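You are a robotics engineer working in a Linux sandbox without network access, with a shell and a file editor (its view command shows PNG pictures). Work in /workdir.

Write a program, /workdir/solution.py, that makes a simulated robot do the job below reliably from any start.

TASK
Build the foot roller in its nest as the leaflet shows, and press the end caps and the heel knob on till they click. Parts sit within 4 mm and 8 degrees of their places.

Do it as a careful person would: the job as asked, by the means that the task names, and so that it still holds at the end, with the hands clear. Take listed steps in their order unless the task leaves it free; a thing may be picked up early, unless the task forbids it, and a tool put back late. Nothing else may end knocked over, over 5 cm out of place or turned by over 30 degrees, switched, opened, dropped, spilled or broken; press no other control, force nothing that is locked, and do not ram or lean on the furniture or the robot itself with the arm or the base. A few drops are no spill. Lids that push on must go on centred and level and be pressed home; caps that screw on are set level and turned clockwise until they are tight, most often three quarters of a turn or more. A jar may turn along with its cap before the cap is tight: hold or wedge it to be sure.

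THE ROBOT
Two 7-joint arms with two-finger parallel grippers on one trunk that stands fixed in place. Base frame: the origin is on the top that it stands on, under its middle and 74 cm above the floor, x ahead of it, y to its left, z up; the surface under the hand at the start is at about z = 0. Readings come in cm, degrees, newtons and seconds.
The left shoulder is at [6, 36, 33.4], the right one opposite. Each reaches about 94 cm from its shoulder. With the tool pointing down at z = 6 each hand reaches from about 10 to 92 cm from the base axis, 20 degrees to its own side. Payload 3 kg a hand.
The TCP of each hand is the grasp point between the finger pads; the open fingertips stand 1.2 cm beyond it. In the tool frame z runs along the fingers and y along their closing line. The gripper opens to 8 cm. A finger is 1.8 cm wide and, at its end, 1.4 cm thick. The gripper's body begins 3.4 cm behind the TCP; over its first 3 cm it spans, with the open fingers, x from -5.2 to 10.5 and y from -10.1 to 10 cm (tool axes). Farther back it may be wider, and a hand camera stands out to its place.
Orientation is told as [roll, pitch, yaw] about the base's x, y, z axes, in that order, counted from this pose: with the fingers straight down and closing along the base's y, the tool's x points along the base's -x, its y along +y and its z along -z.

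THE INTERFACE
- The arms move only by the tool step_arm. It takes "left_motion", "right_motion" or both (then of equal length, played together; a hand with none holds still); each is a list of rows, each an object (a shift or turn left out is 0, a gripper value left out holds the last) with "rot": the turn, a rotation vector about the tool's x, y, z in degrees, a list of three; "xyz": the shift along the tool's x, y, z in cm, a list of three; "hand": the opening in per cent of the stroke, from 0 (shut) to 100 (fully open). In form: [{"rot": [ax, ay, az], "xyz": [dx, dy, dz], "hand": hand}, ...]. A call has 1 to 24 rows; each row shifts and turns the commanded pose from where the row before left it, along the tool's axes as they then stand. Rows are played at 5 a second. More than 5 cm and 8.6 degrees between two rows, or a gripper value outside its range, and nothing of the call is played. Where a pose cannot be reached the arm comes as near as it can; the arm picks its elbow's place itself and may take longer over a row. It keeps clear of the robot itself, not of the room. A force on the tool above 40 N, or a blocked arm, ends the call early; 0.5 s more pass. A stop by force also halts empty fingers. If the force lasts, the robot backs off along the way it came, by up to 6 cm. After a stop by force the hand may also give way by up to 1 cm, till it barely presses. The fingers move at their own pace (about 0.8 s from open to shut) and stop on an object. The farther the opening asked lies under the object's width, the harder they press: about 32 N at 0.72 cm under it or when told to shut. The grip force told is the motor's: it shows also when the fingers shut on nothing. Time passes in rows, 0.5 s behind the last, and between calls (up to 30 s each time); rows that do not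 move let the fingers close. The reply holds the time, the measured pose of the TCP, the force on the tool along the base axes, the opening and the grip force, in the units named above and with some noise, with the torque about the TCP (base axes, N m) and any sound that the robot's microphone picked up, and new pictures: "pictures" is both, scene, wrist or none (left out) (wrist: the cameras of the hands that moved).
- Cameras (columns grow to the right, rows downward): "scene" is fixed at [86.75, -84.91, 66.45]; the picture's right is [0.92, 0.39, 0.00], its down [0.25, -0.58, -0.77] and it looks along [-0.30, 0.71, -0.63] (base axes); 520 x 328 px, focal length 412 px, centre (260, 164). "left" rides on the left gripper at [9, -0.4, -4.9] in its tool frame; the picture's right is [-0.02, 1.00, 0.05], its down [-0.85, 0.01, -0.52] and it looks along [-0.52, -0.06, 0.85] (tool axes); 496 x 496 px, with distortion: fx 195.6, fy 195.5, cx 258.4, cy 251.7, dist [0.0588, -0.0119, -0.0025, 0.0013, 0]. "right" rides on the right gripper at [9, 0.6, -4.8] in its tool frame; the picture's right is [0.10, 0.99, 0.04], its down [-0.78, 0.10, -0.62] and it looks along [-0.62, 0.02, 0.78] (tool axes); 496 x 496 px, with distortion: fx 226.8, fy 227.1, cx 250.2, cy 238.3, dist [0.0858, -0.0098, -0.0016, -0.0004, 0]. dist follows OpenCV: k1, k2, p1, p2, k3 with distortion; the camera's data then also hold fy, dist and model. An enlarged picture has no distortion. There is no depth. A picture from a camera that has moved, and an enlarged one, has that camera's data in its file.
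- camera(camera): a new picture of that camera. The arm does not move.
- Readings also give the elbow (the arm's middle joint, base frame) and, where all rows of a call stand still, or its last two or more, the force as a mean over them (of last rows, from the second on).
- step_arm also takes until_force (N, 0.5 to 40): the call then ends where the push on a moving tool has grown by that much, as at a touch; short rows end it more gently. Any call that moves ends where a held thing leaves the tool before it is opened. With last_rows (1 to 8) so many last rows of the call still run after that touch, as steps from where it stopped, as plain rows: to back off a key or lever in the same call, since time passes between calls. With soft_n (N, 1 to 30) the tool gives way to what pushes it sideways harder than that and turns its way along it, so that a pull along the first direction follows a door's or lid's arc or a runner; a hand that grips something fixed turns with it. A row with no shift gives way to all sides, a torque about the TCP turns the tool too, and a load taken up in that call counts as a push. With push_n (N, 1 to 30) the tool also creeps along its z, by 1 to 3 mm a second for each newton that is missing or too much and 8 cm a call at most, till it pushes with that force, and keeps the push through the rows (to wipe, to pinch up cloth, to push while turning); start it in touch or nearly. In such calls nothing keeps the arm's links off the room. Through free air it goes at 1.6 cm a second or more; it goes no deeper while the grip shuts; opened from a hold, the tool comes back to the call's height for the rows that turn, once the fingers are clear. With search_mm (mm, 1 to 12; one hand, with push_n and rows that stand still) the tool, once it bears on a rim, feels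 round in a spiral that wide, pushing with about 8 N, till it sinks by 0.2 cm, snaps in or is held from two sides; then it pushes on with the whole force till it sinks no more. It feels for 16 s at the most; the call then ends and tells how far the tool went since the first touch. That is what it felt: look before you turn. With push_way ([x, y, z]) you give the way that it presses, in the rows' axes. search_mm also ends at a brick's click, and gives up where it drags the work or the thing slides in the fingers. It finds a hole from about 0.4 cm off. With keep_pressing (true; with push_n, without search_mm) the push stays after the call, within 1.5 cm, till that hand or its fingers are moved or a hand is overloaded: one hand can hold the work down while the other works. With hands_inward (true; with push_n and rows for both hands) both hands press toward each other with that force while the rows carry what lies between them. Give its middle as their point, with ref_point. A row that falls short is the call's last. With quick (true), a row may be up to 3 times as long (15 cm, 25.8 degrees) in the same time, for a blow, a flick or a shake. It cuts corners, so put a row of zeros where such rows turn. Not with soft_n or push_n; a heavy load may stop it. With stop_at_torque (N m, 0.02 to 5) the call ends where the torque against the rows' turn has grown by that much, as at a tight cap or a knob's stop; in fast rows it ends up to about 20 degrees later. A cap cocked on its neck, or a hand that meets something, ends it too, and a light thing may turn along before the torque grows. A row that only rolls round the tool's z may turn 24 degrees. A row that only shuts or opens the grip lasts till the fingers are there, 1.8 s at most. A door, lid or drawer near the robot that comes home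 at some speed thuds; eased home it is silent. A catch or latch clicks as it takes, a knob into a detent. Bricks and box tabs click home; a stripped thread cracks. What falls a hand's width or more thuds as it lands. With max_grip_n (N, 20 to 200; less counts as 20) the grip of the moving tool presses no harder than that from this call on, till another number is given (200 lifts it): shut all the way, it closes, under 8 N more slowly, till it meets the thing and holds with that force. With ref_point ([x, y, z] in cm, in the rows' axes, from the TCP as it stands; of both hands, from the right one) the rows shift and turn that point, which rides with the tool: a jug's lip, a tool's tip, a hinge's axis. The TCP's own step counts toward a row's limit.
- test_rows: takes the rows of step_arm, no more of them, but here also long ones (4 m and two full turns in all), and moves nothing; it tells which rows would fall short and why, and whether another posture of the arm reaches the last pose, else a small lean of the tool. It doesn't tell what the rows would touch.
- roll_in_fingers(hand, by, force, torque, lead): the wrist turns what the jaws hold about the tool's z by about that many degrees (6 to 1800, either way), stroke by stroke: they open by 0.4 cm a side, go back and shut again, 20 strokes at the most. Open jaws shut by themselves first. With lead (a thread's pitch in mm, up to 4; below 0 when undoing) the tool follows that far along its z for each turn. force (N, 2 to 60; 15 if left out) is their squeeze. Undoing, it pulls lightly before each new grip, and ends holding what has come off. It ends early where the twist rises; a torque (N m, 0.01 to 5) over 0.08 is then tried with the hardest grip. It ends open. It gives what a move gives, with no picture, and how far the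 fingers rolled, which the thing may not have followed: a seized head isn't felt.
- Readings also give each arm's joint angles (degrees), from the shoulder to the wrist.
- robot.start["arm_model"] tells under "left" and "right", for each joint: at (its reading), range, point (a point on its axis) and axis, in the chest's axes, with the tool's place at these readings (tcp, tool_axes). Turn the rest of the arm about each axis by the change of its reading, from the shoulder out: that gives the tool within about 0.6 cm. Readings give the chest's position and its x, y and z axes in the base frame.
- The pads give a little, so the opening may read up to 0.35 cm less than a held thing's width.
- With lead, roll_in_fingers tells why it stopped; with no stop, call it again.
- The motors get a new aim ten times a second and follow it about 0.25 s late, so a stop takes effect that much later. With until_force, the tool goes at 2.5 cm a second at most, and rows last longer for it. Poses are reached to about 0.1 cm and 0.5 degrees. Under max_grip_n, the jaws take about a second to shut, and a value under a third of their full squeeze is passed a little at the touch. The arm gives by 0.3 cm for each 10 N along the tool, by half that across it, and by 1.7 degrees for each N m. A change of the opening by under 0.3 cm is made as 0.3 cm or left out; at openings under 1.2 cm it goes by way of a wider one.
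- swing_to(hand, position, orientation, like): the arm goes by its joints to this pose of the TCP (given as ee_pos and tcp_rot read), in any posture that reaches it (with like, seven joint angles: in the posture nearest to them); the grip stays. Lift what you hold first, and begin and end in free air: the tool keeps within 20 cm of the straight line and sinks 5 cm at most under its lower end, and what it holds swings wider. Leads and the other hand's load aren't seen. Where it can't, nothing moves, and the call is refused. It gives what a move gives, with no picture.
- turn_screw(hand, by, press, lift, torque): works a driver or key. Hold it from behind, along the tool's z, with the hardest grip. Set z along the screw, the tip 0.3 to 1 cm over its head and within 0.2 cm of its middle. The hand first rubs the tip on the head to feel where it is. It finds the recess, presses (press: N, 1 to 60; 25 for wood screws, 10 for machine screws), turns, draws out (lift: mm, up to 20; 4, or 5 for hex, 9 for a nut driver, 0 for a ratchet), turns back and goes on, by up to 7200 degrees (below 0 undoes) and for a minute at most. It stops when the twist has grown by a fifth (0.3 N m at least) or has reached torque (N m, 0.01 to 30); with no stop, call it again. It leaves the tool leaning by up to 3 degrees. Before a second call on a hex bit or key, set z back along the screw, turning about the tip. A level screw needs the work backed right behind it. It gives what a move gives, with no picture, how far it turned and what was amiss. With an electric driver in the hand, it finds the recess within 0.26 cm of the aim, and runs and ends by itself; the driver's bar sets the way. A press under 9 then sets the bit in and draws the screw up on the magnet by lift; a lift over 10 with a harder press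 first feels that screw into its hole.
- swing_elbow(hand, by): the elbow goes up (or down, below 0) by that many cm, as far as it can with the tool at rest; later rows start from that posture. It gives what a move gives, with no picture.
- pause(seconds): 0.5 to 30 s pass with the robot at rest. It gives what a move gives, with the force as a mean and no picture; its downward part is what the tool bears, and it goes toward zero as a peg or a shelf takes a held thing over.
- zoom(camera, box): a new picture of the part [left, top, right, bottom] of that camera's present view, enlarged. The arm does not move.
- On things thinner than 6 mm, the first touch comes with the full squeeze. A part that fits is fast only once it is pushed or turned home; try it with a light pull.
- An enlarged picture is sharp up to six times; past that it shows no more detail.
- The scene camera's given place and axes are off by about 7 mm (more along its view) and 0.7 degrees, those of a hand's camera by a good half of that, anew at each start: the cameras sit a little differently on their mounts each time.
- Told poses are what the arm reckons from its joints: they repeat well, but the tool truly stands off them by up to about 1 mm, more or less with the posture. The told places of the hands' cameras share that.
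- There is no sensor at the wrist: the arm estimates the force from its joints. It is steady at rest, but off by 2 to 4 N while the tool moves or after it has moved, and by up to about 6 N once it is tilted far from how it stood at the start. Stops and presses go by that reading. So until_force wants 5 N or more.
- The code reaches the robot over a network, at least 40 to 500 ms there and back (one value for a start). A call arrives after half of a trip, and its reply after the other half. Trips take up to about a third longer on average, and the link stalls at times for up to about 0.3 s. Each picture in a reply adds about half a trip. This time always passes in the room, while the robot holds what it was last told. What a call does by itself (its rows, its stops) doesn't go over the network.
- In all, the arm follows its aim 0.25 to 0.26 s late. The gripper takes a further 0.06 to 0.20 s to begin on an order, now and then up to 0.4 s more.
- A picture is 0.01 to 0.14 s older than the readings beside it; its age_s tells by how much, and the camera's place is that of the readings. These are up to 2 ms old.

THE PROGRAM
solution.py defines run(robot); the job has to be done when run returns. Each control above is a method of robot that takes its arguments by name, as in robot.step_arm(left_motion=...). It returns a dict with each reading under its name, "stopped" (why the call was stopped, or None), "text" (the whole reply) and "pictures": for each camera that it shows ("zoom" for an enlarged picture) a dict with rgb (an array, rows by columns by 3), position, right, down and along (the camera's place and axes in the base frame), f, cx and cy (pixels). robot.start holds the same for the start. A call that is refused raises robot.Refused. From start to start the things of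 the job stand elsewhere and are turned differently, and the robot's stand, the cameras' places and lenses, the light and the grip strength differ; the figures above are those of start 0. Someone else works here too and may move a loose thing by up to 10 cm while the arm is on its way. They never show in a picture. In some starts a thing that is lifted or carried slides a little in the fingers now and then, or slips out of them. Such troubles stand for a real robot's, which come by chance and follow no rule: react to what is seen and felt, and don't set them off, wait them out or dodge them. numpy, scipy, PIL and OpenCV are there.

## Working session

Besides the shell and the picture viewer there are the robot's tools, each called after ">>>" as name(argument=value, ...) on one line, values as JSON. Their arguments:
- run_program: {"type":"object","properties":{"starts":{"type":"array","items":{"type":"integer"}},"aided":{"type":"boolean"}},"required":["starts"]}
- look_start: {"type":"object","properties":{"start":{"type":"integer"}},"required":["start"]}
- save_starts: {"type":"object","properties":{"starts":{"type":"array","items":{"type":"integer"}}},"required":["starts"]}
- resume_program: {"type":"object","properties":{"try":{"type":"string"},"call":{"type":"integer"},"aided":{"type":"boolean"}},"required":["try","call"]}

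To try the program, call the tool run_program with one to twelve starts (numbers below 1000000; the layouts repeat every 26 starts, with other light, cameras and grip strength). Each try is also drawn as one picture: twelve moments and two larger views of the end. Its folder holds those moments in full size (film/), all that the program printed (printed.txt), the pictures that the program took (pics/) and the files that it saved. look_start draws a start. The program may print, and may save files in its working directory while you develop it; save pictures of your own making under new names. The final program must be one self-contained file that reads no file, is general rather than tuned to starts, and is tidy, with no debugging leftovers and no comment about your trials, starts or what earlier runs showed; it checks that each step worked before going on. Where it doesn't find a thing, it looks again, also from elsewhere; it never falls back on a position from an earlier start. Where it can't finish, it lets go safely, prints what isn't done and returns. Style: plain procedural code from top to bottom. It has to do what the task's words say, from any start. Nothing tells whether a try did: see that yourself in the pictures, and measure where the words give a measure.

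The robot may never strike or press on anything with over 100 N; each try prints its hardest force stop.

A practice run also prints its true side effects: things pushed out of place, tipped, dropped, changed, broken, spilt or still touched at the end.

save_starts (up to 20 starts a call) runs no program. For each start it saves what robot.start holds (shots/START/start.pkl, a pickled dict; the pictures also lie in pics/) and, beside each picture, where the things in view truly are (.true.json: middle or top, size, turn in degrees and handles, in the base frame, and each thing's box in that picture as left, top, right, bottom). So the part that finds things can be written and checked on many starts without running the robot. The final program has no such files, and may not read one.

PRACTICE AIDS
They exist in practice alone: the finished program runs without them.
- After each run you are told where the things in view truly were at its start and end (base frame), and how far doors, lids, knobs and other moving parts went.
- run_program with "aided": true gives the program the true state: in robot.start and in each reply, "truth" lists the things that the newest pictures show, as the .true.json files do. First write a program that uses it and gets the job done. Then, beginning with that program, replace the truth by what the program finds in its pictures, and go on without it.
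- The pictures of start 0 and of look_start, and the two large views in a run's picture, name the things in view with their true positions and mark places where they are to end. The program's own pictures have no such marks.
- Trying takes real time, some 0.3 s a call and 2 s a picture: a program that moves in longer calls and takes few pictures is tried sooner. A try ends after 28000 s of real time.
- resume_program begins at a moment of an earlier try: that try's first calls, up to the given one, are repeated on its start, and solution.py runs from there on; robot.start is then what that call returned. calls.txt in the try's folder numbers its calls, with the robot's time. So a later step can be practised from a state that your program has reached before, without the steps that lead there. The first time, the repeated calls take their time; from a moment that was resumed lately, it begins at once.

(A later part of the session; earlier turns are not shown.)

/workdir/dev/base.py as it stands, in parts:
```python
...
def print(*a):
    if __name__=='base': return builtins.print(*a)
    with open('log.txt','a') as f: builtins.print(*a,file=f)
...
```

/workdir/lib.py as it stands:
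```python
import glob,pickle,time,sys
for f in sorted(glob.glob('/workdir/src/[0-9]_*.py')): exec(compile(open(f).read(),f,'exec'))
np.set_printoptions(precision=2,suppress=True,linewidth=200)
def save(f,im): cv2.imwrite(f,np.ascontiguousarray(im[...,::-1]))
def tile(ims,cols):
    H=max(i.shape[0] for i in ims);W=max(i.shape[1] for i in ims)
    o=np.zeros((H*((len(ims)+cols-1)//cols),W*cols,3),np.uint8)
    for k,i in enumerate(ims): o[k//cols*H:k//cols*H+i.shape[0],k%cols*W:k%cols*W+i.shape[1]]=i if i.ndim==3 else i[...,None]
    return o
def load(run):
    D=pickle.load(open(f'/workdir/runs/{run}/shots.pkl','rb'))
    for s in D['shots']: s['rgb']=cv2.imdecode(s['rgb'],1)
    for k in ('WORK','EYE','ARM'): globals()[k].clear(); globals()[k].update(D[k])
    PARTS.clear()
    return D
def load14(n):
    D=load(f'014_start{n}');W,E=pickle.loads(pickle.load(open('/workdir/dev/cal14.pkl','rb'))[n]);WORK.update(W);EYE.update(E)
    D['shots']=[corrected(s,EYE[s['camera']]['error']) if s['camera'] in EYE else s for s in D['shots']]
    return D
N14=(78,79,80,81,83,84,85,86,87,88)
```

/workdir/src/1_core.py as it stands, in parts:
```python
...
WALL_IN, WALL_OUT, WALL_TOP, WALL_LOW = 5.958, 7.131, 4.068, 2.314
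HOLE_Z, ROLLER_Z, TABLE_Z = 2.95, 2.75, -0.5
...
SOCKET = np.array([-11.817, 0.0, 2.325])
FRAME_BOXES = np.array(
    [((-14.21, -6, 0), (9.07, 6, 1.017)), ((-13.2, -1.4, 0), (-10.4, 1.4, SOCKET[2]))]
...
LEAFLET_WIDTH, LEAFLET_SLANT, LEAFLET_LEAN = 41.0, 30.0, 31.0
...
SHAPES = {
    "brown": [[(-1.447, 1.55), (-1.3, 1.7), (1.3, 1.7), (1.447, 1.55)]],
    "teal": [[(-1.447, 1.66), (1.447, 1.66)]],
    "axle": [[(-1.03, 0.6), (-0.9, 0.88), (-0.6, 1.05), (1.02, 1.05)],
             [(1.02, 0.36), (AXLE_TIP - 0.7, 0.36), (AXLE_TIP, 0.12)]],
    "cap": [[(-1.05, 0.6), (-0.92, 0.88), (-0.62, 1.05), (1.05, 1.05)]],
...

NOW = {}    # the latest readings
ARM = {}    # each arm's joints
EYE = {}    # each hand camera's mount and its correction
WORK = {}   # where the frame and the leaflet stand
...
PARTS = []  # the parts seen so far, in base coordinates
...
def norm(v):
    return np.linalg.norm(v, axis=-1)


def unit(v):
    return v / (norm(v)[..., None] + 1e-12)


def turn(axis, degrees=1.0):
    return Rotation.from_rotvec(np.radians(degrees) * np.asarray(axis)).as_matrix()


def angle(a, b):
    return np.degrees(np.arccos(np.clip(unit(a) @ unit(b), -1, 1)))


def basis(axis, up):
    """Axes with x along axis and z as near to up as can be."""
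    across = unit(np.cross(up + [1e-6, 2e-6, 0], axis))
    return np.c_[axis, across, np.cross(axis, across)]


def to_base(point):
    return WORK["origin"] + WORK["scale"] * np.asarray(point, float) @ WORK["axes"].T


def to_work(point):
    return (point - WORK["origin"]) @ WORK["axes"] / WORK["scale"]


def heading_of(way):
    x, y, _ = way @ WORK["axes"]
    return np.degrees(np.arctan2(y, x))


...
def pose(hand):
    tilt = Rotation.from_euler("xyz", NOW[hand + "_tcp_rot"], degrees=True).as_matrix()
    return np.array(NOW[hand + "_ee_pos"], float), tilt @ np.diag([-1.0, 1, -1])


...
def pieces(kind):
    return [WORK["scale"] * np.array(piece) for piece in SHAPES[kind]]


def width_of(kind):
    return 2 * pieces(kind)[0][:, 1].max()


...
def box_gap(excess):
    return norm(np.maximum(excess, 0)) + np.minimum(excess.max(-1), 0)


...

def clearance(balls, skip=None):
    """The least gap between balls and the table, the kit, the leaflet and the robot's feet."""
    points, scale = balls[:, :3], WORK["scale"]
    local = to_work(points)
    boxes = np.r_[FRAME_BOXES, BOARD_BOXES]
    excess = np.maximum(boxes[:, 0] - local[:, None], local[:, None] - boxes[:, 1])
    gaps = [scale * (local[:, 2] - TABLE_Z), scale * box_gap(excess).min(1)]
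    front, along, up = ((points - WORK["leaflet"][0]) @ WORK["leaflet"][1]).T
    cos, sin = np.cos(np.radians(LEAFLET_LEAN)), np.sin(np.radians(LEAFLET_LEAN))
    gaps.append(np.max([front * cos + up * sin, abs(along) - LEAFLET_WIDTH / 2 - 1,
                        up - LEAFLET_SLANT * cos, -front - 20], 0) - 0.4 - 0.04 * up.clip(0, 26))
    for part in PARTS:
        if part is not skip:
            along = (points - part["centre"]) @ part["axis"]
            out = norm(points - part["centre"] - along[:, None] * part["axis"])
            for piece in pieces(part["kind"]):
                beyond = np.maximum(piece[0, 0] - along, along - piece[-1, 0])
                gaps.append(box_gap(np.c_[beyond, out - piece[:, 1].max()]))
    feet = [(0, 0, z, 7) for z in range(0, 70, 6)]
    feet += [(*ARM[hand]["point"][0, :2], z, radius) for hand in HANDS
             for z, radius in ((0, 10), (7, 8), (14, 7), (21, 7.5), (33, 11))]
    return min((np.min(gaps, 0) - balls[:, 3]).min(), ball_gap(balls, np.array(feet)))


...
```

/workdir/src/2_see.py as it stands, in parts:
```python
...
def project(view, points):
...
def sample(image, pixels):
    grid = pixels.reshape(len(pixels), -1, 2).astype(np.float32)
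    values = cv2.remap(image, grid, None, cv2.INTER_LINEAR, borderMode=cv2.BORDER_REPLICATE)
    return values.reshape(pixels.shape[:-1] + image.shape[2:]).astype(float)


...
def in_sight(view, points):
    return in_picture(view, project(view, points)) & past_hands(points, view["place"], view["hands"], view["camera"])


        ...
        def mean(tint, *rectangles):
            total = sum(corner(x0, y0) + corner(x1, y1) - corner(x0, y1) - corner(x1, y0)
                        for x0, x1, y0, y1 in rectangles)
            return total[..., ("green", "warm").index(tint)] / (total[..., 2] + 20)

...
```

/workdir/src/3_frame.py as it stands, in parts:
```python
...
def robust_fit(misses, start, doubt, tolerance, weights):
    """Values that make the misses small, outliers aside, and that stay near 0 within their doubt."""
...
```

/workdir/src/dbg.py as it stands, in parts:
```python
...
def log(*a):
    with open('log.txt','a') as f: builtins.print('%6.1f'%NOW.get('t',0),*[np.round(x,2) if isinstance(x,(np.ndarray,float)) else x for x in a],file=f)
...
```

```bash
cd /workdir && cat > src/4_parts.py <<'EOF'
# ---------------------------------------------------------------- finding the parts

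def tints(view):
    """Each pixel's red over green, green over blue and brightness, counted from the board's colour."""
    if "tints" not in view:
        image = np.log(cv2.GaussianBlur(view["rgb"], (0, 0), 0.7) + np.float32(6))
        image = image @ np.array([[1, 0, 0], [-1, 1, 1], [0, -1, 0]], np.float32)
        bare = to_base([(x, y, 0) for x in range(-18, 11) for y in range(-35, 38) if abs(y) > 9])
        bare = bare[in_sight(view, bare)]
        eye = EYE[view["camera"]]
        if len(bare) > 250 or "board" not in eye:
            eye["board"] = np.median(sample(image, project(view, bare)), 0)
        view["tints"] = image - eye["board"].astype(np.float32)
    return view["tints"]


def likeness(tint, kind):
    """From 0 to 1: how much pixels look like the main colour of a kind of part."""
    red, yellow, light = np.moveaxis(tint, -1, 0)
    if kind in ("teal", "knob"):
        return 0.5 + 0.5 * np.tanh(6 * (-red - 0.58))
    return 0.5 + 0.5 * np.tanh(11 * red - 2.5 * yellow.clip(-0.1, 0.8) - 2 * light.clip(-0.7, 1) - 2)


def ground_at(x, y):
    if abs(y) < WALL_IN and -14.2 < x < 9.1:
        return 1.017
    return 0.0 if -19.8 < x < 11.1 and -37 < y < 38.8 else TABLE_Z


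def resting(kind, x, y, heading, dip=None):
    """A part that rests at a place, its axis dipping as it does by itself unless dip is given."""
    dip = {"knob": 14.0}.get(kind, 0.0) if dip is None else dip
    along, radius = np.vstack(SHAPES[kind]).T
    height = (along * np.sin(np.radians(dip)) + radius * np.cos(np.radians(dip))).max()
    return {"kind": kind, "centre": to_base([x, y, ground_at(x, y) + height + 0.2 * (kind == "axle")]),
            "axis": WORK["axes"] @ turn(Z, heading) @ turn(Y, dip) @ X}


def outline(view, part):
    """For each piece of a part: points on its outline as the view shows it, and their outward normals."""
    circle = np.linspace(0, 2 * np.pi, 40, endpoint=False)
    circle = np.c_[np.cos(circle), np.sin(circle)] @ basis(part["axis"], Z).T[1:]
    rims = []
    for piece in pieces(part["kind"]):
        cloud = np.vstack([part["centre"] + along * part["axis"] + radius * circle for along, radius in piece])
        pixels = project(view, cloud)
        hull = cv2.convexHull(pixels.astype(np.float32), returnPoints=False).ravel()
        hull = np.r_[hull, hull[0]]
        sides = np.diff(pixels[hull], axis=0)
        way = np.r_[0, np.cumsum(norm(sides))]
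        stops = (np.arange(64) + 0.5) * way[-1] / 64
        points = np.array([np.interp(stops, way, values) for values in cloud[hull].T]).T
        rims.append((points, project(view, points), unit(sides)[np.searchsorted(way, stops) - 1, ::-1] * [1, -1]))
    shown = []
    for points, pixels, normals in rims:
        keep = in_sight(view, points)
        for other, edge, outward in rims:
            if other is not points:
                keep &= ((pixels[:, None] - edge) * outward).sum(-1).max(1) > 1
        shown.append((points[keep], normals[keep]))
    return shown


def match_outline(view, points, normals, span, radius):
    """Where, across an outline, the colours inside it give way to those outside, and how plainly."""
    pixels = project(view, points)
    zoom = view["f"] / ((points - view["place"]) @ view["axes"][:, 2])
    span = max(span, 2 / zoom.mean())
    steps = np.linspace(-2, 2, 49) * span
    lines = pixels[:, None] + (zoom[:, None] * steps)[..., None] * normals[:, None]
    tint = sample(tints(view), lines)
    cells = tuple(np.moveaxis((tint - np.median(tint, (0, 1))) / [0.05, 0.12, 0.2] + 16, -1, 0).clip(0, 31).astype(int))
    counts = []
    for members in ((steps < 0) & (steps > -1.6 * radius), steps > 0):
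        count = np.zeros((32, 32, 32), np.float32)
        np.add.at(count, cells, members / members.sum())
        counts.append(gaussian_filter(count, 0.8, truncate=2.5)[cells] + 1e-4)
    inside = counts[0] / (counts[0] + counts[1])
    fall = -gaussian_filter1d(inside, 4, axis=1, order=1, mode="nearest") * 10
    sharp = norm(gaussian_filter1d(sample(view["rgb"], lines), 1.5, axis=1, order=1, mode="nearest"))
    best = (fall * (0.5 + np.tanh(sharp / 3)) * np.exp(-0.5 * (steps / span) ** 2)).argmax(1)
    each = np.arange(len(points))
    return lines[each, best], zoom, fall[each, best].clip(0, 0.6) / 0.6


def shifted(part, axes, change):
    return dict(part, centre=part["centre"] + axes @ change[:3], axis=turn(axes @ change[3:]) @ part["axis"])


def fit_part(views, guess, axes, doubt, spans=(0.6, 0.35, 0.2, 0.12)):
    """Fits a part to its outlines, within the doubt of three shifts and three turns along axes.

    The result's score, from 0 to 1, tells how well outline and colour agree with the pictures.
    """
    change, score = np.zeros(6), 0.0
    for span in spans:
        part, matches = shifted(guess, axes, change), []
        for view in views:
            for piece, (points, normals) in zip(pieces(part["kind"]), outline(view, part)):
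                if len(points) > 5:
                    held = (points - part["centre"]) @ turn(axes @ change[3:])
                    matches.append((view, held, normals, *match_outline(view, points, normals, span, piece[:, 1].max())))
        if not matches:
            return dict(guess, score=0.0)

        def misses(values):
            centre, spin = guess["centre"] + axes @ values[:3], turn(axes @ values[3:])
            return np.concatenate([((project(view, centre + held @ spin.T) - pixels) * normals).sum(1) / zoom
                                   for view, held, normals, pixels, zoom, _ in matches])

        plain = np.concatenate([match[-1] for match in matches])
        change = robust_fit(misses, change, doubt, span / 3, 100 * plain ** 2)
        score = np.mean(plain * np.exp(-(misses(change) / 0.15) ** 2))
    part = shifted(guess, axes, change)
    core = part["centre"] + 0.17 * width_of(part["kind"]) * np.array(list(product((-1, 0, 1), repeat=3)))
    colour = max(likeness(sample(tints(view), project(view, core)), part["kind"]).mean() for view in views)
    return dict(part, score=score * min(1, colour / 0.45))


def fit_resting(views, guess):
    lift, tilt = {"axle": (0.25, 1.5), "knob": (0.15, 5)}.get(guess["kind"], (0.06, 1.5))
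    return fit_part(views, guess, np.eye(3), [1, 1, lift, tilt, tilt, 20])


def shaft_strength(view, head, ways):
    """For each way, how plainly a steel shaft leads from the head along it."""
    points = head + ways[:, None] * np.linspace(1.8, 15.5, 28)[:, None] * WORK["scale"]
    across = unit(np.cross(ways[:, None], points - view["place"]))
    left, *middle, right = [sample(tints(view), project(view, points + d * across)) * [1, 1, 0.15]
                            for d in (-0.75, -0.18, 0, 0.18, 0.75)]
    differs = np.mean([np.minimum(norm(tint - left), norm(tint - right)) for tint in middle], 0)
    seen = in_sight(view, points)
    return (differs.clip(0, 0.15) * seen).sum(1) / (seen.sum(1) + 3) / 0.15


def guesses(view, kind, x, y):
    """The ways in which a part of this kind may rest at a place."""
    if kind == "axle":
        ways = np.array([WORK["axes"] @ turn(Z, heading) @ X for heading in range(360)])
        strength = shaft_strength(view, resting(kind, x, y, 0)["centre"], ways)
        return [resting(kind, x, y, strength.argmax())] if strength.max() > 0.5 else []
    step, end, upright = {"knob": (30, 360, (90,)), "cap": (45, 360, (90, -90))}.get(kind, (45, 180, (90,)))
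    return [resting(kind, x, y, heading) for heading in range(0, end, step)] + [
        resting(kind, x, y, 0, dip) for dip in upright]


def best_of(fits):
    """The best fit, preferring a part that lies to one that stands."""
    return max(fits, key=lambda part: part["score"] - 0.04 * abs(part["axis"][2]))


def find_parts(view, middle, size):
    """Replaces what is known of the loose parts within size of middle by what the view shows."""
    def within(part):
        return (abs(to_work(part["centre"])[:2] - middle) < size).all() and in_sight(view, part["centre"][None])[0]

    PARTS[:] = [part for part in PARTS if part.get("fitted") or not within(part)]
    xs, ys = [np.arange(at - half - 3, at + half + 3, 0.1) for at, half in zip(middle, size)]
    points = to_base(np.dstack(np.meshgrid(xs, ys, [1.4], indexing="ij")))
    tint, seen = sample(tints(view), project(view, points)), in_sight(view, points)
    seen &= (xs < 14)[:, None] & (leaflet_gap(points + Z) > 0)
    sight = unit(points - view["place"])

    def beside(centre, radius):
        return norm(np.cross(sight, centre - view["place"])) > radius

    for part in PARTS:
        seen &= beside(part["centre"], 0.6 * width_of(part["kind"]))
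    for colour in ("teal", "brown"):
        mask = (gaussian_filter(likeness(tint, colour), 2.5) > 0.42) & seen
        for _ in range(16):
            depth = gaussian_filter(0.1 * cv2.distanceTransform(np.uint8(mask), cv2.DIST_L2, 5), 2)
            i, j = np.unravel_index(depth.argmax(), depth.shape)
            if depth[i, j] < (0.8 if colour == "teal" else 0.4):
                break
            kinds = ("teal", "knob") if colour == "teal" else ("brown", "cap")
            part = best_of([fit_resting([view], guess) for kind in kinds for guess in guesses(view, kind, xs[i], ys[j])])
            if part["kind"] == "cap":
                for guess in guesses(view, "axle", *to_work(part["centre"])[:2]):
                    part = fit_resting([view], guess)
            mask &= beside(points[i, j], 1.0)
            if part["score"] > 0.3 and all(norm(part["centre"] - other["centre"]) > 1.8 for other in PARTS):
                mask &= beside(part["centre"], 0.55 * width_of(part["kind"]))
                if within(part):
                    PARTS.append(part)


EOF
python3 - <<'EOF'
s=open('src/1_core.py').read()
a=s.index('    front, along, up = ((points');b=s.index('    for part in PARTS:\n        if part is not skip')
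s=s[:a]+s[b:]
s=s.replace('scale * box_gap(excess).min(1)]','scale * box_gap(excess).min(1), leaflet_gap(points)]')
s=s.replace('def clearance(','''def leaflet_gap(points):
    front, along, up = np.moveaxis((points - WORK["leaflet"][0]) @ WORK["leaflet"][1], -1, 0)
    cos, sin = np.cos(np.radians(LEAFLET_LEAN)), np.sin(np.radians(LEAFLET_LEAN))
    return np.max([front * cos + up * sin, abs(along) - LEAFLET_WIDTH / 2 - 1,
                   up - LEAFLET_SLANT * cos, -front - 20], 0) - 0.4 - 0.04 * up.clip(0, 26)


def clearance(''')
s=s.replace('[[(-1.447, 1.55), (-1.3, 1.7), (1.3, 1.7), (1.447, 1.55)]]','[[(-1.447, 1.7), (1.447, 1.7)]]')
open('src/1_core.py','w').write(s)
EOF
cat >> lib.py <<'EOF'
def draw(v,parts,size=None,crop=None):
    im=v['rgb'].copy();k=1;o=np.zeros(2)
    if crop is not None:
        c=project(v,crop[0]);h=crop[1]*v['f']/((crop[0]-v['place'])@v['axes'][:,2]);k=size/(2*h);o=c-h
        im=cv2.warpAffine(im,np.array([[k,0,-k*o[0]],[0,k,-k*o[1]]]),(size,size),flags=cv2.INTER_CUBIC)
    for p in parts:
        for pts,_ in outline(v,p):
            for u in (project(v,pts)-o)*k: cv2.circle(im,tuple(np.round(u).astype(int)),0 if crop is None else 1,(255,255,0),-1)
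    return im
def show(p): return '%s %s h%.0f d%.0f s%.2f'%(p['kind'],to_work(p['centre']),heading_of(p['axis']),90-angle(p['axis'],-Z),p.get('score',0))
def terr(p,T):
    c=p['centre']+(p['axis']*7.88*WORK['scale'] if p['kind']=='axle' else 0)
    t=min(T,key=lambda t:norm(c-t['centre']))
    if norm(c-t['centre'])>1.5: return None
    return np.r_[(c-t['centre'])@WORK['axes'],(np.degrees(np.arctan2(p['axis'][1],p['axis'][0]))-t['yaw'])%180-90]
EOF
cat > t.py <<'EOF'
exec(open('lib.py').read())
ZN={'rollers':((-4,-26),(17,13)),'axles':((-8,20),(18,11)),'caps':((-5,41),(18,10))}
E={}
for n in N14:
    D=load14(n)
    for v in D['shots']:
        if v['tag'] not in ZN: continue
        PARTS.clear();t=time.time();find_parts(v,*ZN[v['tag']])
        s=''
        for p in PARTS:
            e=terr(p,D['truth']);s+=' %s%d'%(p['kind'][0],100*p['score'])+('^' if abs(p['axis'][2])>.7 else '')
            if e is None: s+='?' if p['kind'] not in('cap','knob') else ''
            else:
                E.setdefault(p['kind'],[]).append(e)
                if abs(e[:3]).max()>.4 or abs(e[3])>12: s+='!'
        print(n,v['tag'],s,round(time.time()-t))
for k,e in E.items(): print(k,np.median(e,0),np.percentile(np.abs(e),90,0))
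EOF
python3 t.py
```

```text
78 axles  a79 a81 a80 b59? 2
78 axles  a81 a83 a77 3
78 caps  k93 c92 c95 c95 2
78 caps  k95 a46? c91 c93 2
78 rollers  t89 t85 t84 t89 t93 t93 b81 b83 b82 b86 b84 b77 6
78 rollers  t90 t87 t89 t88 t93 t93 b84 b90! b87 b84 b70! a36? b45? a43! 8
79 axles  a85 a83 a92! 1
79 axles  a84 a89 a80! 1
79 caps  k93 c95 c94 c97 2
79 caps  k96 c94 c95 c95 2
79 rollers  t91 t94 t87 t93 t92 t96 b83 b81! b84 b73 b80 b73 b59? 6
79 rollers  t90 t92 t93 t93 t90 t95 b83 b86 b76! b75 a47? a45? a42? 7
80 axles  a89 a84 a90 5
80 axles  a96 a91 a94 4
80 caps  k92^ c93 c94 c98 2
80 caps  k87 c98 c98 c97 2
80 rollers  t91 t89 t91 t87 t87 t95 b84! b82 b81 b78 b82 b64! 5
80 rollers  t89 t86 t84 t91 t93 t93 b78 b76 b80! b83 b79 b83 6
81 axles  a83 a81 a90! 1
81 axles  a79 a78 a86! 4
81 caps  k96 c94 c92 c92 2
81 caps  k96 c90 a38? a34? 2
81 rollers  t84 t89 t90 t89 t92 t92 b84 b83 b81 b83 b83 b76 6
81 rollers  t91 t85 t88 t93 t92 t85 b80 b82 b81! b82 b79 b79 6
83 axles  a81 a79 a67! 4
83 axles  a84 a87 a88 5
83 caps  k93 c94 c97 c95 2
83 caps  k95 c95 c95 c95 2
83 rollers  t88 t92 t87! t89 t92 t89 b87 b82! b84! b86 b85 b88 6
83 rollers  t85 t86 t91 t95 t93 t92 b89 b86 b85! b85 b85 b89 6
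84 axles  b54? b33? a83 a81 a84 6
84 axles  a66 a83 6
84 caps  k92 c95 c94 c96 c54 2
84 caps  k92 c94 c96 c96 2
84 rollers  t79 t85 t85! t83 t91 t88 a42? b74 b65! b66 b78 a31? a40? b38? a33? a40? 9
84 rollers  t82 t82 t87 t80 t86 t92 a39? b66! b73 b80 b37? c62! a41? a30? 9
85 axles  b48? b53? b58? b62? b47? a79 a51! a74 a35? a43? a32? 5
85 axles  a71 a41 3
85 caps  k82^ b43? a42? a39? b30? a31? b39? a50? 3
85 caps  k83^ c91 c89 2
85 rollers  t83 t90 t86 t87 t92 t62! b69 b65! b79 b85 b55 a44! a30? a34? 8
85 rollers  t88 t78 t88 t88 t93 t91 b84 b73! b66 b65! a36! a35? a36? 7
86 axles  a73 a75 a79 b52? b53? b36? 5
86 axles  a90 a85 a89 4
86 caps  k90 c93 a37? c79 2
86 caps  k89 c74 c88 c92 2
86 rollers  t84 t82 t84 t94 t91 t91 b79 b85 b84 b81 b88 b81 6
86 rollers  t85 t77 t86 t90 t93 t91 b80 b88 b79 b79 b86 b61! 7
87 axles  a84 a85 a81 1
87 axles  a90 a90 a82 2
87 caps  k90 c92 c93 c95 2
87 caps  k82 a42? c95 c94 2
87 rollers  t88 t90 t88 t81 t87 t94 b84 b75 b87 b89 b76 b87 6
87 rollers  t86 t86 t90 t85 t76 t94 b84! b88 b78 b73 b89 b77 6
88 axles  a85 a82 a87 1
88 axles  a81 a86 a90 2
88 caps  k88^ c94 c96 c96 a47? 3
88 caps  k91^ c95 c96 c96 2
88 rollers  t91 t89 t84 t84 t92 t94 b81 b74 b79 b69! b78 b78 6
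88 rollers  t86 t81 t89 t91 t91 t93 b74 b80 b81 b69 b62! 6
axle [-0.06 -0.02 -0.07  0.37] [0.16 0.13 0.26 2.79]
cap [-0.    0.04 -0.01  0.48] [0.12 0.11 0.13 1.71]
teal [-0.    0.01 -0.1   0.09] [0.18 0.15 0.14 2.99]
brown [-0.    0.01 -0.05 -0.2 ] [ 0.14  0.14  0.11 87.28]
```

```bash
cd /workdir && cp t.py dev/t_find.py; cat > t.py <<'EOF'
exec(open('lib.py').read())
ims=[]
for n,tag,i,c,r in((84,'rollers',1,(-4,-26,1),16),(85,'caps',0,(-4,35,1),14),(85,'axles',0,(-8,15,1),14),(79,'rollers',1,(-4,-26,1),16)):
    v=[s for s in load14(n)['shots'] if s['tag']==tag][i];t=tints(v)
    for im in (v['rgb'],likeness(t,'brown')*255,t[...,0]*350+50,t[...,1]*150+50):
        ims.append(draw(dict(v,rgb=np.uint8(im.clip(0,255))),[],300,(to_base(c),r)))
save('v/a.png',tile(ims,4))
EOF
python3 t.py
```

```text
(no output)
```

View /workdir/v/a.png

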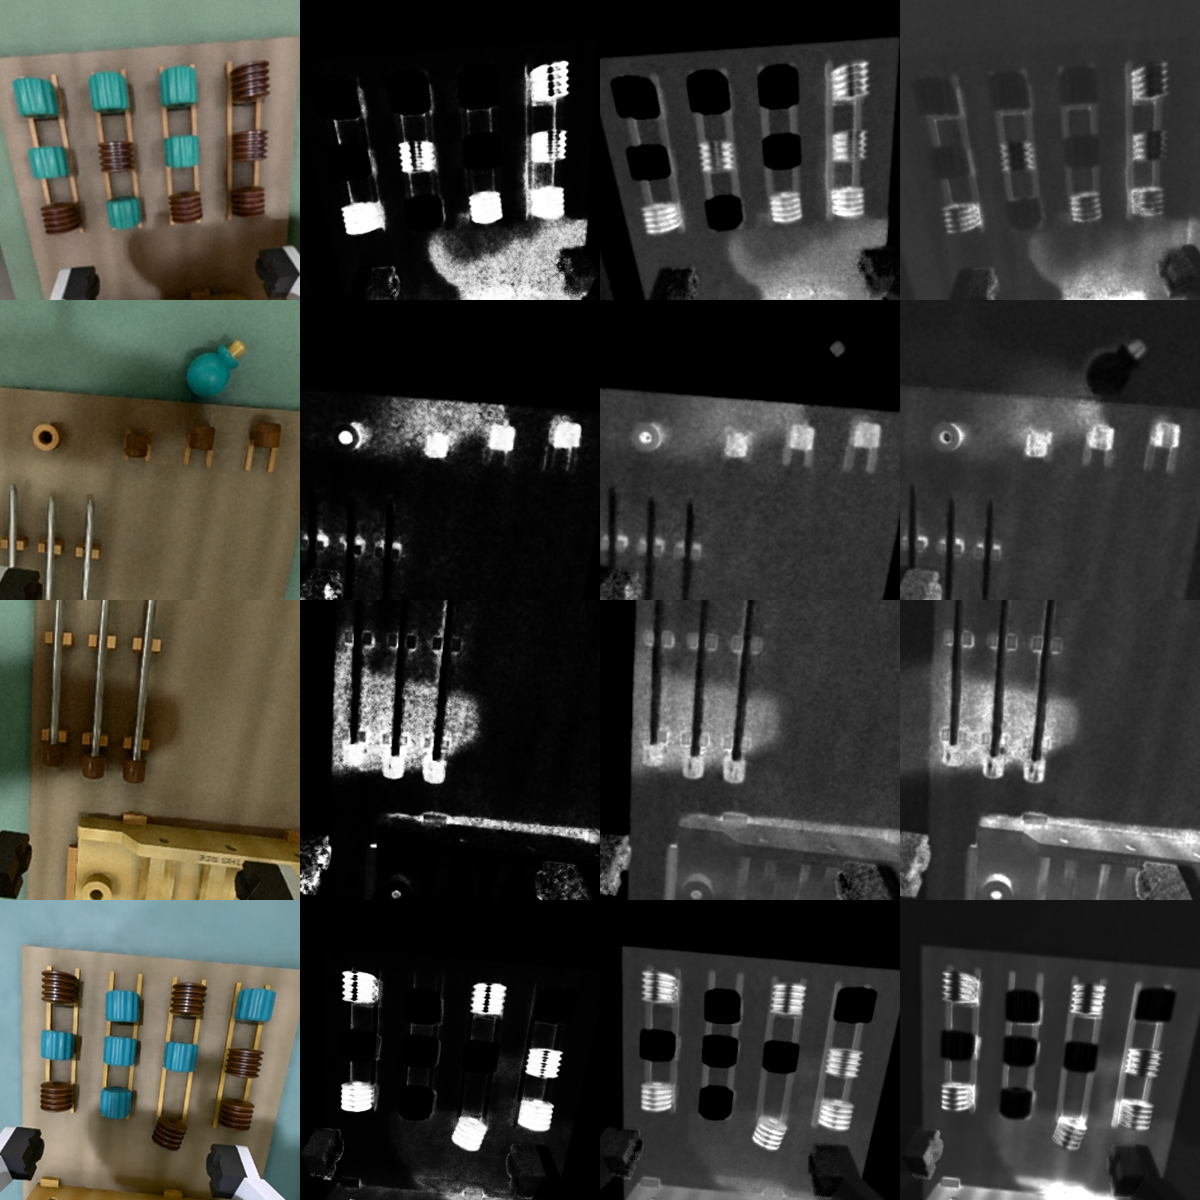

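```bash
cd /workdir && python3 - <<'EOF'
s=open('src/4_parts.py').read()
a=s.index('def likeness');b=s.index('def ground_at')
s=s[:a]+'''def likeness(tint, kind):
    """How much pixels look like a kind of part: near 1 on the part, near 0 on the lit board."""
    red, _, light = np.moveaxis(tint, -1, 0)
    return -1.5 * red - 0.5 if kind in ("teal", "knob") else 1.5 * red.clip(0) - 0.5 * light.clip(-2, 0.3)


'''+s[b:]
s=s.replace('''    sharp = norm(gaussian_filter1d(sample(view["rgb"], lines), 1.5, axis=1, order=1, mode="nearest"))
    best = (fall * (0.5 + np.tanh(sharp / 3)) * np.exp(-0.5 * (steps / span) ** 2)).argmax(1)
    each = np.arange(len(points))
    return lines[each, best], zoom, fall[each, best].clip(0, 0.6) / 0.6
''','''    nudge = max(1.0, 0.06 * zoom.mean()) * normals[:, None]
    sharp = norm((sample(tints(view), lines + nudge) - sample(tints(view), lines - nudge)) * [2, 0.5, 1])
    best = (fall * (0.3 + np.tanh(sharp / 0.5)) * np.exp(-0.5 * (steps / span) ** 2)).argmax(1)
    plain = (fall / 0.6).clip(0, 1) * np.tanh(sharp / 0.25)
    each = np.arange(len(points))
    return lines[each, best], zoom, plain[each, best]
''')
a=s.index('    core = part["centre"]');b=s.index('def fit_resting')
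s=s[:a]+'''    return dict(part, score=score * np.mean([surface_score(view, part) for view in views]))


'''+s[b:]
s=s.replace('def shifted(','''def bore_darkness(view, part):
    """Which end of the part the camera faces, and how much darker its middle is than the rest of it."""
    end = np.sign((view["place"] - part["centre"]) @ part["axis"])
    middle = part["centre"] + end * pieces(part["kind"])[0][-1, 0] * part["axis"]
    inner, outer = [sample(tints(view), project(view, middle + radius * circle_round(part["axis"])))[:, 2]
                    for radius in (0.2, 0.68)]
    return end, np.percentile(outer, 30) - np.percentile(inner, 30)


def surface_score(view, part):
    """How well the colour, the ribs or flutes and, on a cap, the bore agree with the part's pose."""
    kind, to_eye = part["kind"], unit(view["place"] - part["centre"])
    _, across, front = basis(part["axis"], to_eye).T
    round_, along = np.linspace(-0.7, 0.7, 30)[:, None], np.linspace(-0.1 if kind in ("cap", "axle") else -0.7, 0.7, 30)
    patch = along[:, None, None] * part["axis"] + np.sin(round_) * across + np.cos(round_) * front
    tint = sample(tints(view), project(view, part["centre"] + (0.25 if kind == "knob" else 0.48) * width_of(kind) * patch))
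    score = np.clip(likeness(tint, kind).mean() / 0.4, 0, 1)
    if kind not in ("knob", "axle"):
        ribs, flutes = [np.diff(tint[..., 2].mean(axis)).var() + 1e-5 for axis in (1, 0)]
        score *= 0.6 + 0.4 * (ribs if kind == "brown" else flutes) / (ribs + flutes)
        if kind == "brown":
            score *= 0.5 + 0.5 * np.tanh(ribs / 0.002)
    if kind == "cap" and abs(to_eye @ part["axis"]) > 0.4:
        end, darkness = bore_darkness(view, part)
        score *= 0.85 + 0.15 * end * np.tanh(10 * (darkness - 0.15))
    return score


def shifted(''')
s=s.replace('''def outline(view, part):''','''def circle_round(axis):
    turns = np.linspace(0, 2 * np.pi, 40, endpoint=False)
    return np.c_[np.cos(turns), np.sin(turns)] @ basis(axis, Z).T[1:]


def outline(view, part):''')
s=s.replace('''    circle = np.linspace(0, 2 * np.pi, 40, endpoint=False)
    circle = np.c_[np.cos(circle), np.sin(circle)] @ basis(part["axis"], Z).T[1:]
    rims = []''','''    circle, rims = circle_round(part["axis"]), []''')
s=s.replace('"knob": (30, 360, (90,))','"knob": (30, 360, (90,) if np.hypot(x - HOLDER[0], y - HOLDER[1]) < 2 else ())')
s=s.replace('''        mask = (gaussian_filter(likeness(tint, colour), 2.5) > 0.42) & seen
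''','''        like = gaussian_filter(likeness(tint, colour), 2)
        if colour == "brown":
            thin, wide = [cv2.getStructuringElement(cv2.MORPH_ELLIPSE, (n, n)) for n in (13, 49)]
            like -= cv2.morphologyEx(cv2.morphologyEx(like, cv2.MORPH_CLOSE, thin), cv2.MORPH_OPEN, wide)
        mask = (like > 0.35) & seen
''')
open('src/4_parts.py','w').write(s)
s=open('src/1_core.py').read()
s=s.replace('FRAME_BOXES = ','HOLDER = np.array([-14.0, 35.3, 1.3])\nFRAME_BOXES = ',1)
open('src/1_core.py','w').write(s)
EOF
cat > dev/t_find.py <<'EOF'
exec(open('lib.py').read())
from multiprocessing import Pool
ZN={'rollers':((-4,-26),(17,13)),'axles':((-8,20),(18,11)),'caps':((-5,41),(18,10))}
def one(n):
    D=load14(n);out=str(n);E=[];ims=[]
    for v in D['shots']:
        if v['tag'] not in ZN: continue
        PARTS.clear();find_parts(v,*ZN[v['tag']])
        good={};s=''
        for p in PARTS:
            e=terr(p,D['truth']);f=('^' if abs(p['axis'][2])>.7 else '')
            if e is None: f+='?' if p['kind'] not in('cap','knob') or v['tag']!='caps' else ''
            else:
                E.append((p['kind'],e))
                if abs(e[:3]).max()>.5 or abs(e[3])>12: f+='!'
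            if f: s+=' %s%d'%(p['kind'][0],100*p['score'])+f; ims.append(draw(v,[p],170,(p['centre'],4)))
            else: good.setdefault(p['kind'][0],[]).append(p['score'])
        out+=' |'+''.join(' %d%s%d'%(len(g),k,100*min(g)) for k,g in good.items())+s
    return out,E,ims
R=Pool(2).map(one,N14)
for r in R: print(r[0])
for k in SHAPES:
    e=[e for r in R for kk,e in r[1] if kk==k]
    if e: print(k,np.median(e,0),np.percentile(np.abs(e),90,0))
save('v/a.png',tile([i for r in R for i in r[2]][:32],8))
EOF
rm v/a.png; time OMP_NUM_THREADS=1 python3 dev/t_find.py
```

```text
78 | 2a76 | 1a70 a55! | 1k90 2c88 a39? a34? | 1k93 2c88 a44? a40? | 6t79 5b61 a31? a56? | 6t84 4b67 a39? a40? a45? a34?
79 | 1a78 a90! | 2a61 a80! | 1k94 3c92 | 1k95 3c92 | 6t86 4b60 a40? a45? a40! a37? b33? | 6t89 3b63 a40? a40? a33? a37?
80 | 3a82 | 3a87 | 1k88 3c90 | 1k87 3c41 c88^ | 6t86 4b70 a40? a42? | 6t83 5b60
81 | 2a79 a85! | 2a72 a83! | 1k95 3c86 | 1k96 1c88 a35? | 6t80 6b55 | 6t83 6b60
83 | 1a81 | 1a80 a57! | 1k89 4c52 | 1k91 3c90 | 6t88 6b50 a32? | 6t85 6b73 a52?
84 | | a53! | 1k91 4c58 | 1k91 3c91 | 6t80 4b55 b56! b34? a43? a30? | 6t81 3b56 a38? c53! a40? c37!
85 | 2a65 b34? | | 1k85 1c37 a37? a36? a47? | 1k85 2c85 a44? | 5t84 3b70 k86! b52! a46? a31! a31? a43? a42? | 6t78 2b60 a37? a42? a36? a33? b35! a32? a39!
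86 | 2a70 | 2a78 a63! | 1k87 2c70 | 1k85 3c66 | 6t80 4b69 a38? a39? a50? | 6t72 3b73 b39! a36? a30? a37? a51? a35?
87 | 3a69 | 3a73 | 1k82 3c88 | 1k78 2c91 a40? | 6t81 6b73 a33? | 6t76 3b63 a36? a56? a30? a31?
88 | 2a77 | 1a75 | 1k72 3c90 a43? | 1k82 2c92 c64! a30? | 6t83 2b65 a36? a43? a38? a39? | 6t79 3b70 a39? a41? a30? a32? a38?
brown [-0.01 -0.02 -0.05 -0.03] [0.11 0.15 0.11 4.84]
teal [-0.01  0.01 -0.1   0.09] [0.16 0.15 0.14 2.82]
axle [-0.06 -0.01 -0.14  0.31] [ 0.16  0.7   0.35 12.82]
cap [-0.01  0.05 -0.03  0.39] [0.18 0.18 0.19 8.91]
knob [-0.09 -0.32 -0.04 77.43] [ 0.09  0.32  0.04 77.43]
real	2m45.606s
user	4m33.068s
sys	0m1.360s
```

View /workdir/v/a.png

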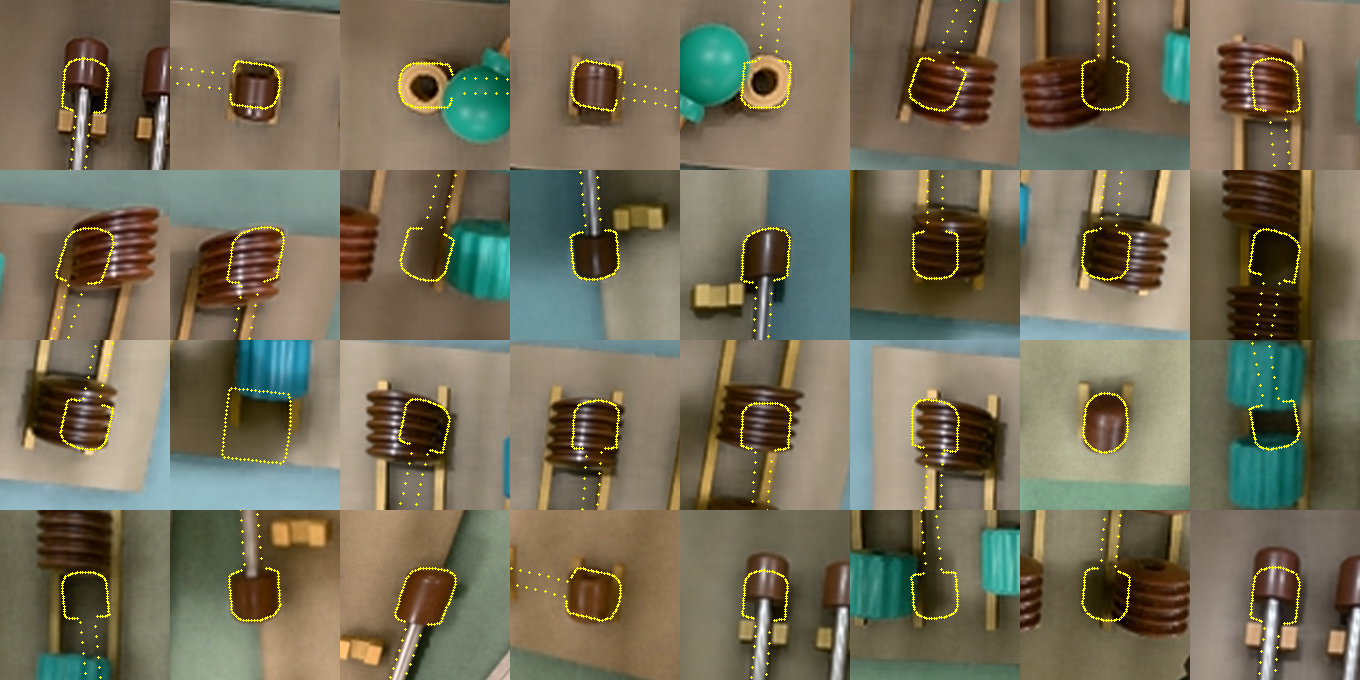

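```bash
cd /workdir && python3 - <<'EOF'
s=open('src/4_parts.py').read()
a=s.index('def fit_resting')
s=s[:a]+'''def fit_resting(views, guess):
    lift, tilt = {"axle": (0.35, 1.5), "knob": (0.15, 5)}.get(guess["kind"], (0.06, 1.5))
    return fit_part(views, guess, np.eye(3), [1, 1, lift, tilt, tilt, 20])


def slide(view, guess, shifts):
    """Of the guess's shifts, the one at which its colour ends most plainly along its outline."""
    points, normals = outline(view, guess)[0]
    if len(points) < 12:
        return dict(guess, score=0.0)
    score = edge_strength(view, guess["kind"], points + shifts[:, None], normals, 0.14).mean(1)
    return dict(guess, centre=guess["centre"] + shifts[score.argmax()], score=score.max())


def shaft_from(view, head):
    """The heading in which a steel shaft leads from a head, and how much of it shows."""
    ways = np.array([WORK["axes"] @ turn(Z, heading) @ X for heading in range(360)])
    points = head + ways[:, None] * np.linspace(1.8, 15.5, 28)[:, None] * WORK["scale"]
    across = unit(np.cross(ways[:, None], points - view["place"]))
    left, middle, right = [sample(tints(view), project(view, points + d * across))[..., :2] for d in (-0.8, 0, 0.8)]
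    differs = np.minimum(norm(middle - left), norm(middle - right))
    seen = in_sight(view, points)
    steel = (differs / 0.12).clip(0, 1) * (-middle.sum(-1) / 0.12).clip(0, 1) * seen
    strength = gaussian_filter1d(steel.sum(1) / (seen.sum(1) + 4), 0.7, mode="wrap")
    return strength.argmax(), strength.max()


def find_near(view, kind, x, y):
    """The part of this kind that best explains the picture within 1.5 cm of a place."""
    shifts = np.array(list(product(np.arange(-1.5, 1.6, 0.15), np.arange(-1.5, 1.6, 0.15), [0])))
    shape = "cap" if kind == "axle" else kind
    guesses = [resting(shape, x, y, heading) for heading in range(0, 180 if kind in COLOURS else 360, 30)]
    if kind != "knob" or np.hypot(x - HOLDER[0], y - HOLDER[1]) < 2:
        guesses += [resting(shape, x, y, 0, dip) for dip in (90, -90)[:1 + (kind == "cap")]]
    guesses = sorted((slide(view, guess, shifts) for guess in guesses), key=lambda part: -part["score"])
    if kind == "axle":
        heading, strength = shaft_from(view, guesses[0]["centre"])
        guess = slide(view, resting(kind, *to_work(guesses[0]["centre"])[:2], heading), shifts / 3)
        return fit_resting([view], guess) if strength > 0.4 else dict(guess, score=0.0)
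    fits = []
    for guess in guesses[:13 if kind == "knob" else 5]:
        x, y, _ = to_work(guess["centre"])
        guess = resting(kind, x, y, heading_of(guess["axis"]), 90 - angle(guess["axis"], -Z))
        fits.append(fit_resting([view], guess))
    return max(fits, key=lambda part: part["score"] - 0.04 * abs(part["axis"][2]))


def find_parts(view, kinds, middle, size):
    """Replaces what is known of the loose parts within size of middle by what the view shows."""
    def within(part):
        return (abs(to_work(part["centre"])[:2] - middle) < size).all() and in_sight(view, part["centre"][None])[0]

    PARTS[:] = [part for part in PARTS if part.get("fitted") or part["kind"] not in kinds or not within(part)]
    xs, ys = [np.arange(at - half - 3, at + half + 3, 0.2) for at, half in zip(middle, size)]
    points = to_base(np.dstack(np.meshgrid(xs, ys, [1.4], indexing="ij")))
    tint = sample(tints(view), project(view, points))
    seen = in_sight(view, points) & (xs < 14)[:, None] & (leaflet_gap(points + Z) > 0)
    for kind in kinds:
        like, cells = likeness(tint, kind).clip(0, 1.5), width_of(kind) / 0.2
        blob = gaussian_filter(like, cells / 4) - gaussian_filter(like, cells * 0.8)
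        peaks = np.argwhere((blob == cv2.dilate(blob, np.ones((9, 9)))) & (blob > 0.12) & seen)
        peaks = sorted(peaks, key=lambda peak: -blob[tuple(peak)])[:14]
        for part in sorted((find_near(view, kind, xs[i], ys[j]) for i, j in peaks), key=lambda part: -part["score"]):
            apart = [norm(part["centre"] - other["centre"]) / (width_of(kind) + width_of(other["kind"])) for other in PARTS]
            if part["score"] > SURE and min(apart, default=1) > 0.35 and within(part):
                PARTS.append(part)


'''
s=s.replace('def bore_darkness(','''def edge_strength(view, kind, points, normals, step):
    """From -1 to 1: how sharply a part's colour ends at points, going along their normals."""
    nudge = normals * max(1.0, step * view["f"] / np.mean((points - view["place"]) @ view["axes"][:, 2]))
    inner, outer = [likeness(sample(tints(view), project(view, points) + d), kind) for d in (-nudge, nudge)]
    return np.tanh((inner - outer) / 0.25)


def bore_darkness(''')
s=s.replace('spans=(0.6, 0.35, 0.2, 0.12)','spans=(0.4, 0.25, 0.15, 0.12)')
s=s.replace('''    score = np.clip(likeness(tint, kind).mean() / 0.4, 0, 1)
''','''    points, normals = outline(view, part)[0]
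    if len(points) < 12:
        return 0.0
    rims = part["centre"] + np.array([0.92, 0.98, 1.04])[:, None, None] * (points - part["centre"])
    score = np.clip(edge_strength(view, kind, rims, normals, 0.07).max(0).mean() / 0.75, 0, 1)
    score *= np.clip(np.median(likeness(tint, kind)) / 0.3, 0, 1)
''')
s=s.replace('How well the colour, the ribs','How well the colour, its edge, the ribs')
s=s.replace("height + 0.2 * (kind == \"axle\")","height + (0.2 if kind == \"axle\" else 0.04)")
open('src/4_parts.py','w').write(s)
s=open('src/1_core.py').read()
s=s.replace('NOW = {}','COLOURS = ("brown", "teal")\nSURE = 0.4  # the least score at which a part counts as seen\n\nNOW = {}',1)
open('src/1_core.py','w').write(s)
s=open('dev/t_find.py').read()
s=s.replace("{'rollers':(","{'rollers':(COLOURS,").replace("'axles':(","'axles':(('axle',),").replace("'caps':(","'caps':(('knob','cap'),")
open('dev/t_find.py','w').write(s)
EOF
rm v/a.png; time OMP_NUM_THREADS=1 python3 dev/t_find.py
```

```text
78 | 3a76 | 3a70 | 1k88 3c88 | 1k93 3c89 | 6b59 6t80 | 6b61 6t84
79 | 2a79 a89! | 2a80 a81! | 1k94 3c93 | 1k94 4c42 | 6b60 6t87 | 6b60 6t89
80 | 3a82 | 3a87 | 1k61 3c91 | 1k85 2c96 c88^ | 6b52 6t85 | 6b60 6t83
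81 | 2a79 a86! | 2a72 a83! | 1k95 3c86 | 1k96 3c84 | 6b55 6t79 | 6b61 6t79
83 | 3a75 | 3a79 | 1k93 4c42 | 1k91 3c90 | 5b73 6t88 b47? | 6b74 6t87
84 | 3a73 | 3a61 | 1k92 4c53 | 1k90 4c40 | 4b50 6t78 b56! | 6b48 6t76
85 | 3a65 | 3a55 | 1k77 4c65 | 1k82 4c40 | 5b46 6t85 | 4b43 6t74 b60! b49!
86 | 3a69 | 3a78 | 1k87 3c71 | 1k86 3c63 | 6b60 6t81 | 6b54 6t79
87 | 3a69 | 3a73 | 1k82 3c88 | 1k82 3c91 | 6b69 6t81 | 6b51 6t73
88 | 3a77 | 3a76 | 1k62 3c90 | 1k81 3c92 | 6b64 6t81 | 6b59 6t79
brown [-0.    0.   -0.01  0.13] [0.12 0.22 0.08 4.63]
teal [-0.01  0.01 -0.06  0.08] [0.13 0.08 0.1  2.44]
axle [-0.07 -0.04 -0.14  0.35] [0.16 0.11 0.3  1.17]
cap [-0.01  0.04  0.04 -0.13] [0.08 0.07 0.09 1.75]
real	1m0.392s
user	1m40.135s
sys	0m0.371s
```

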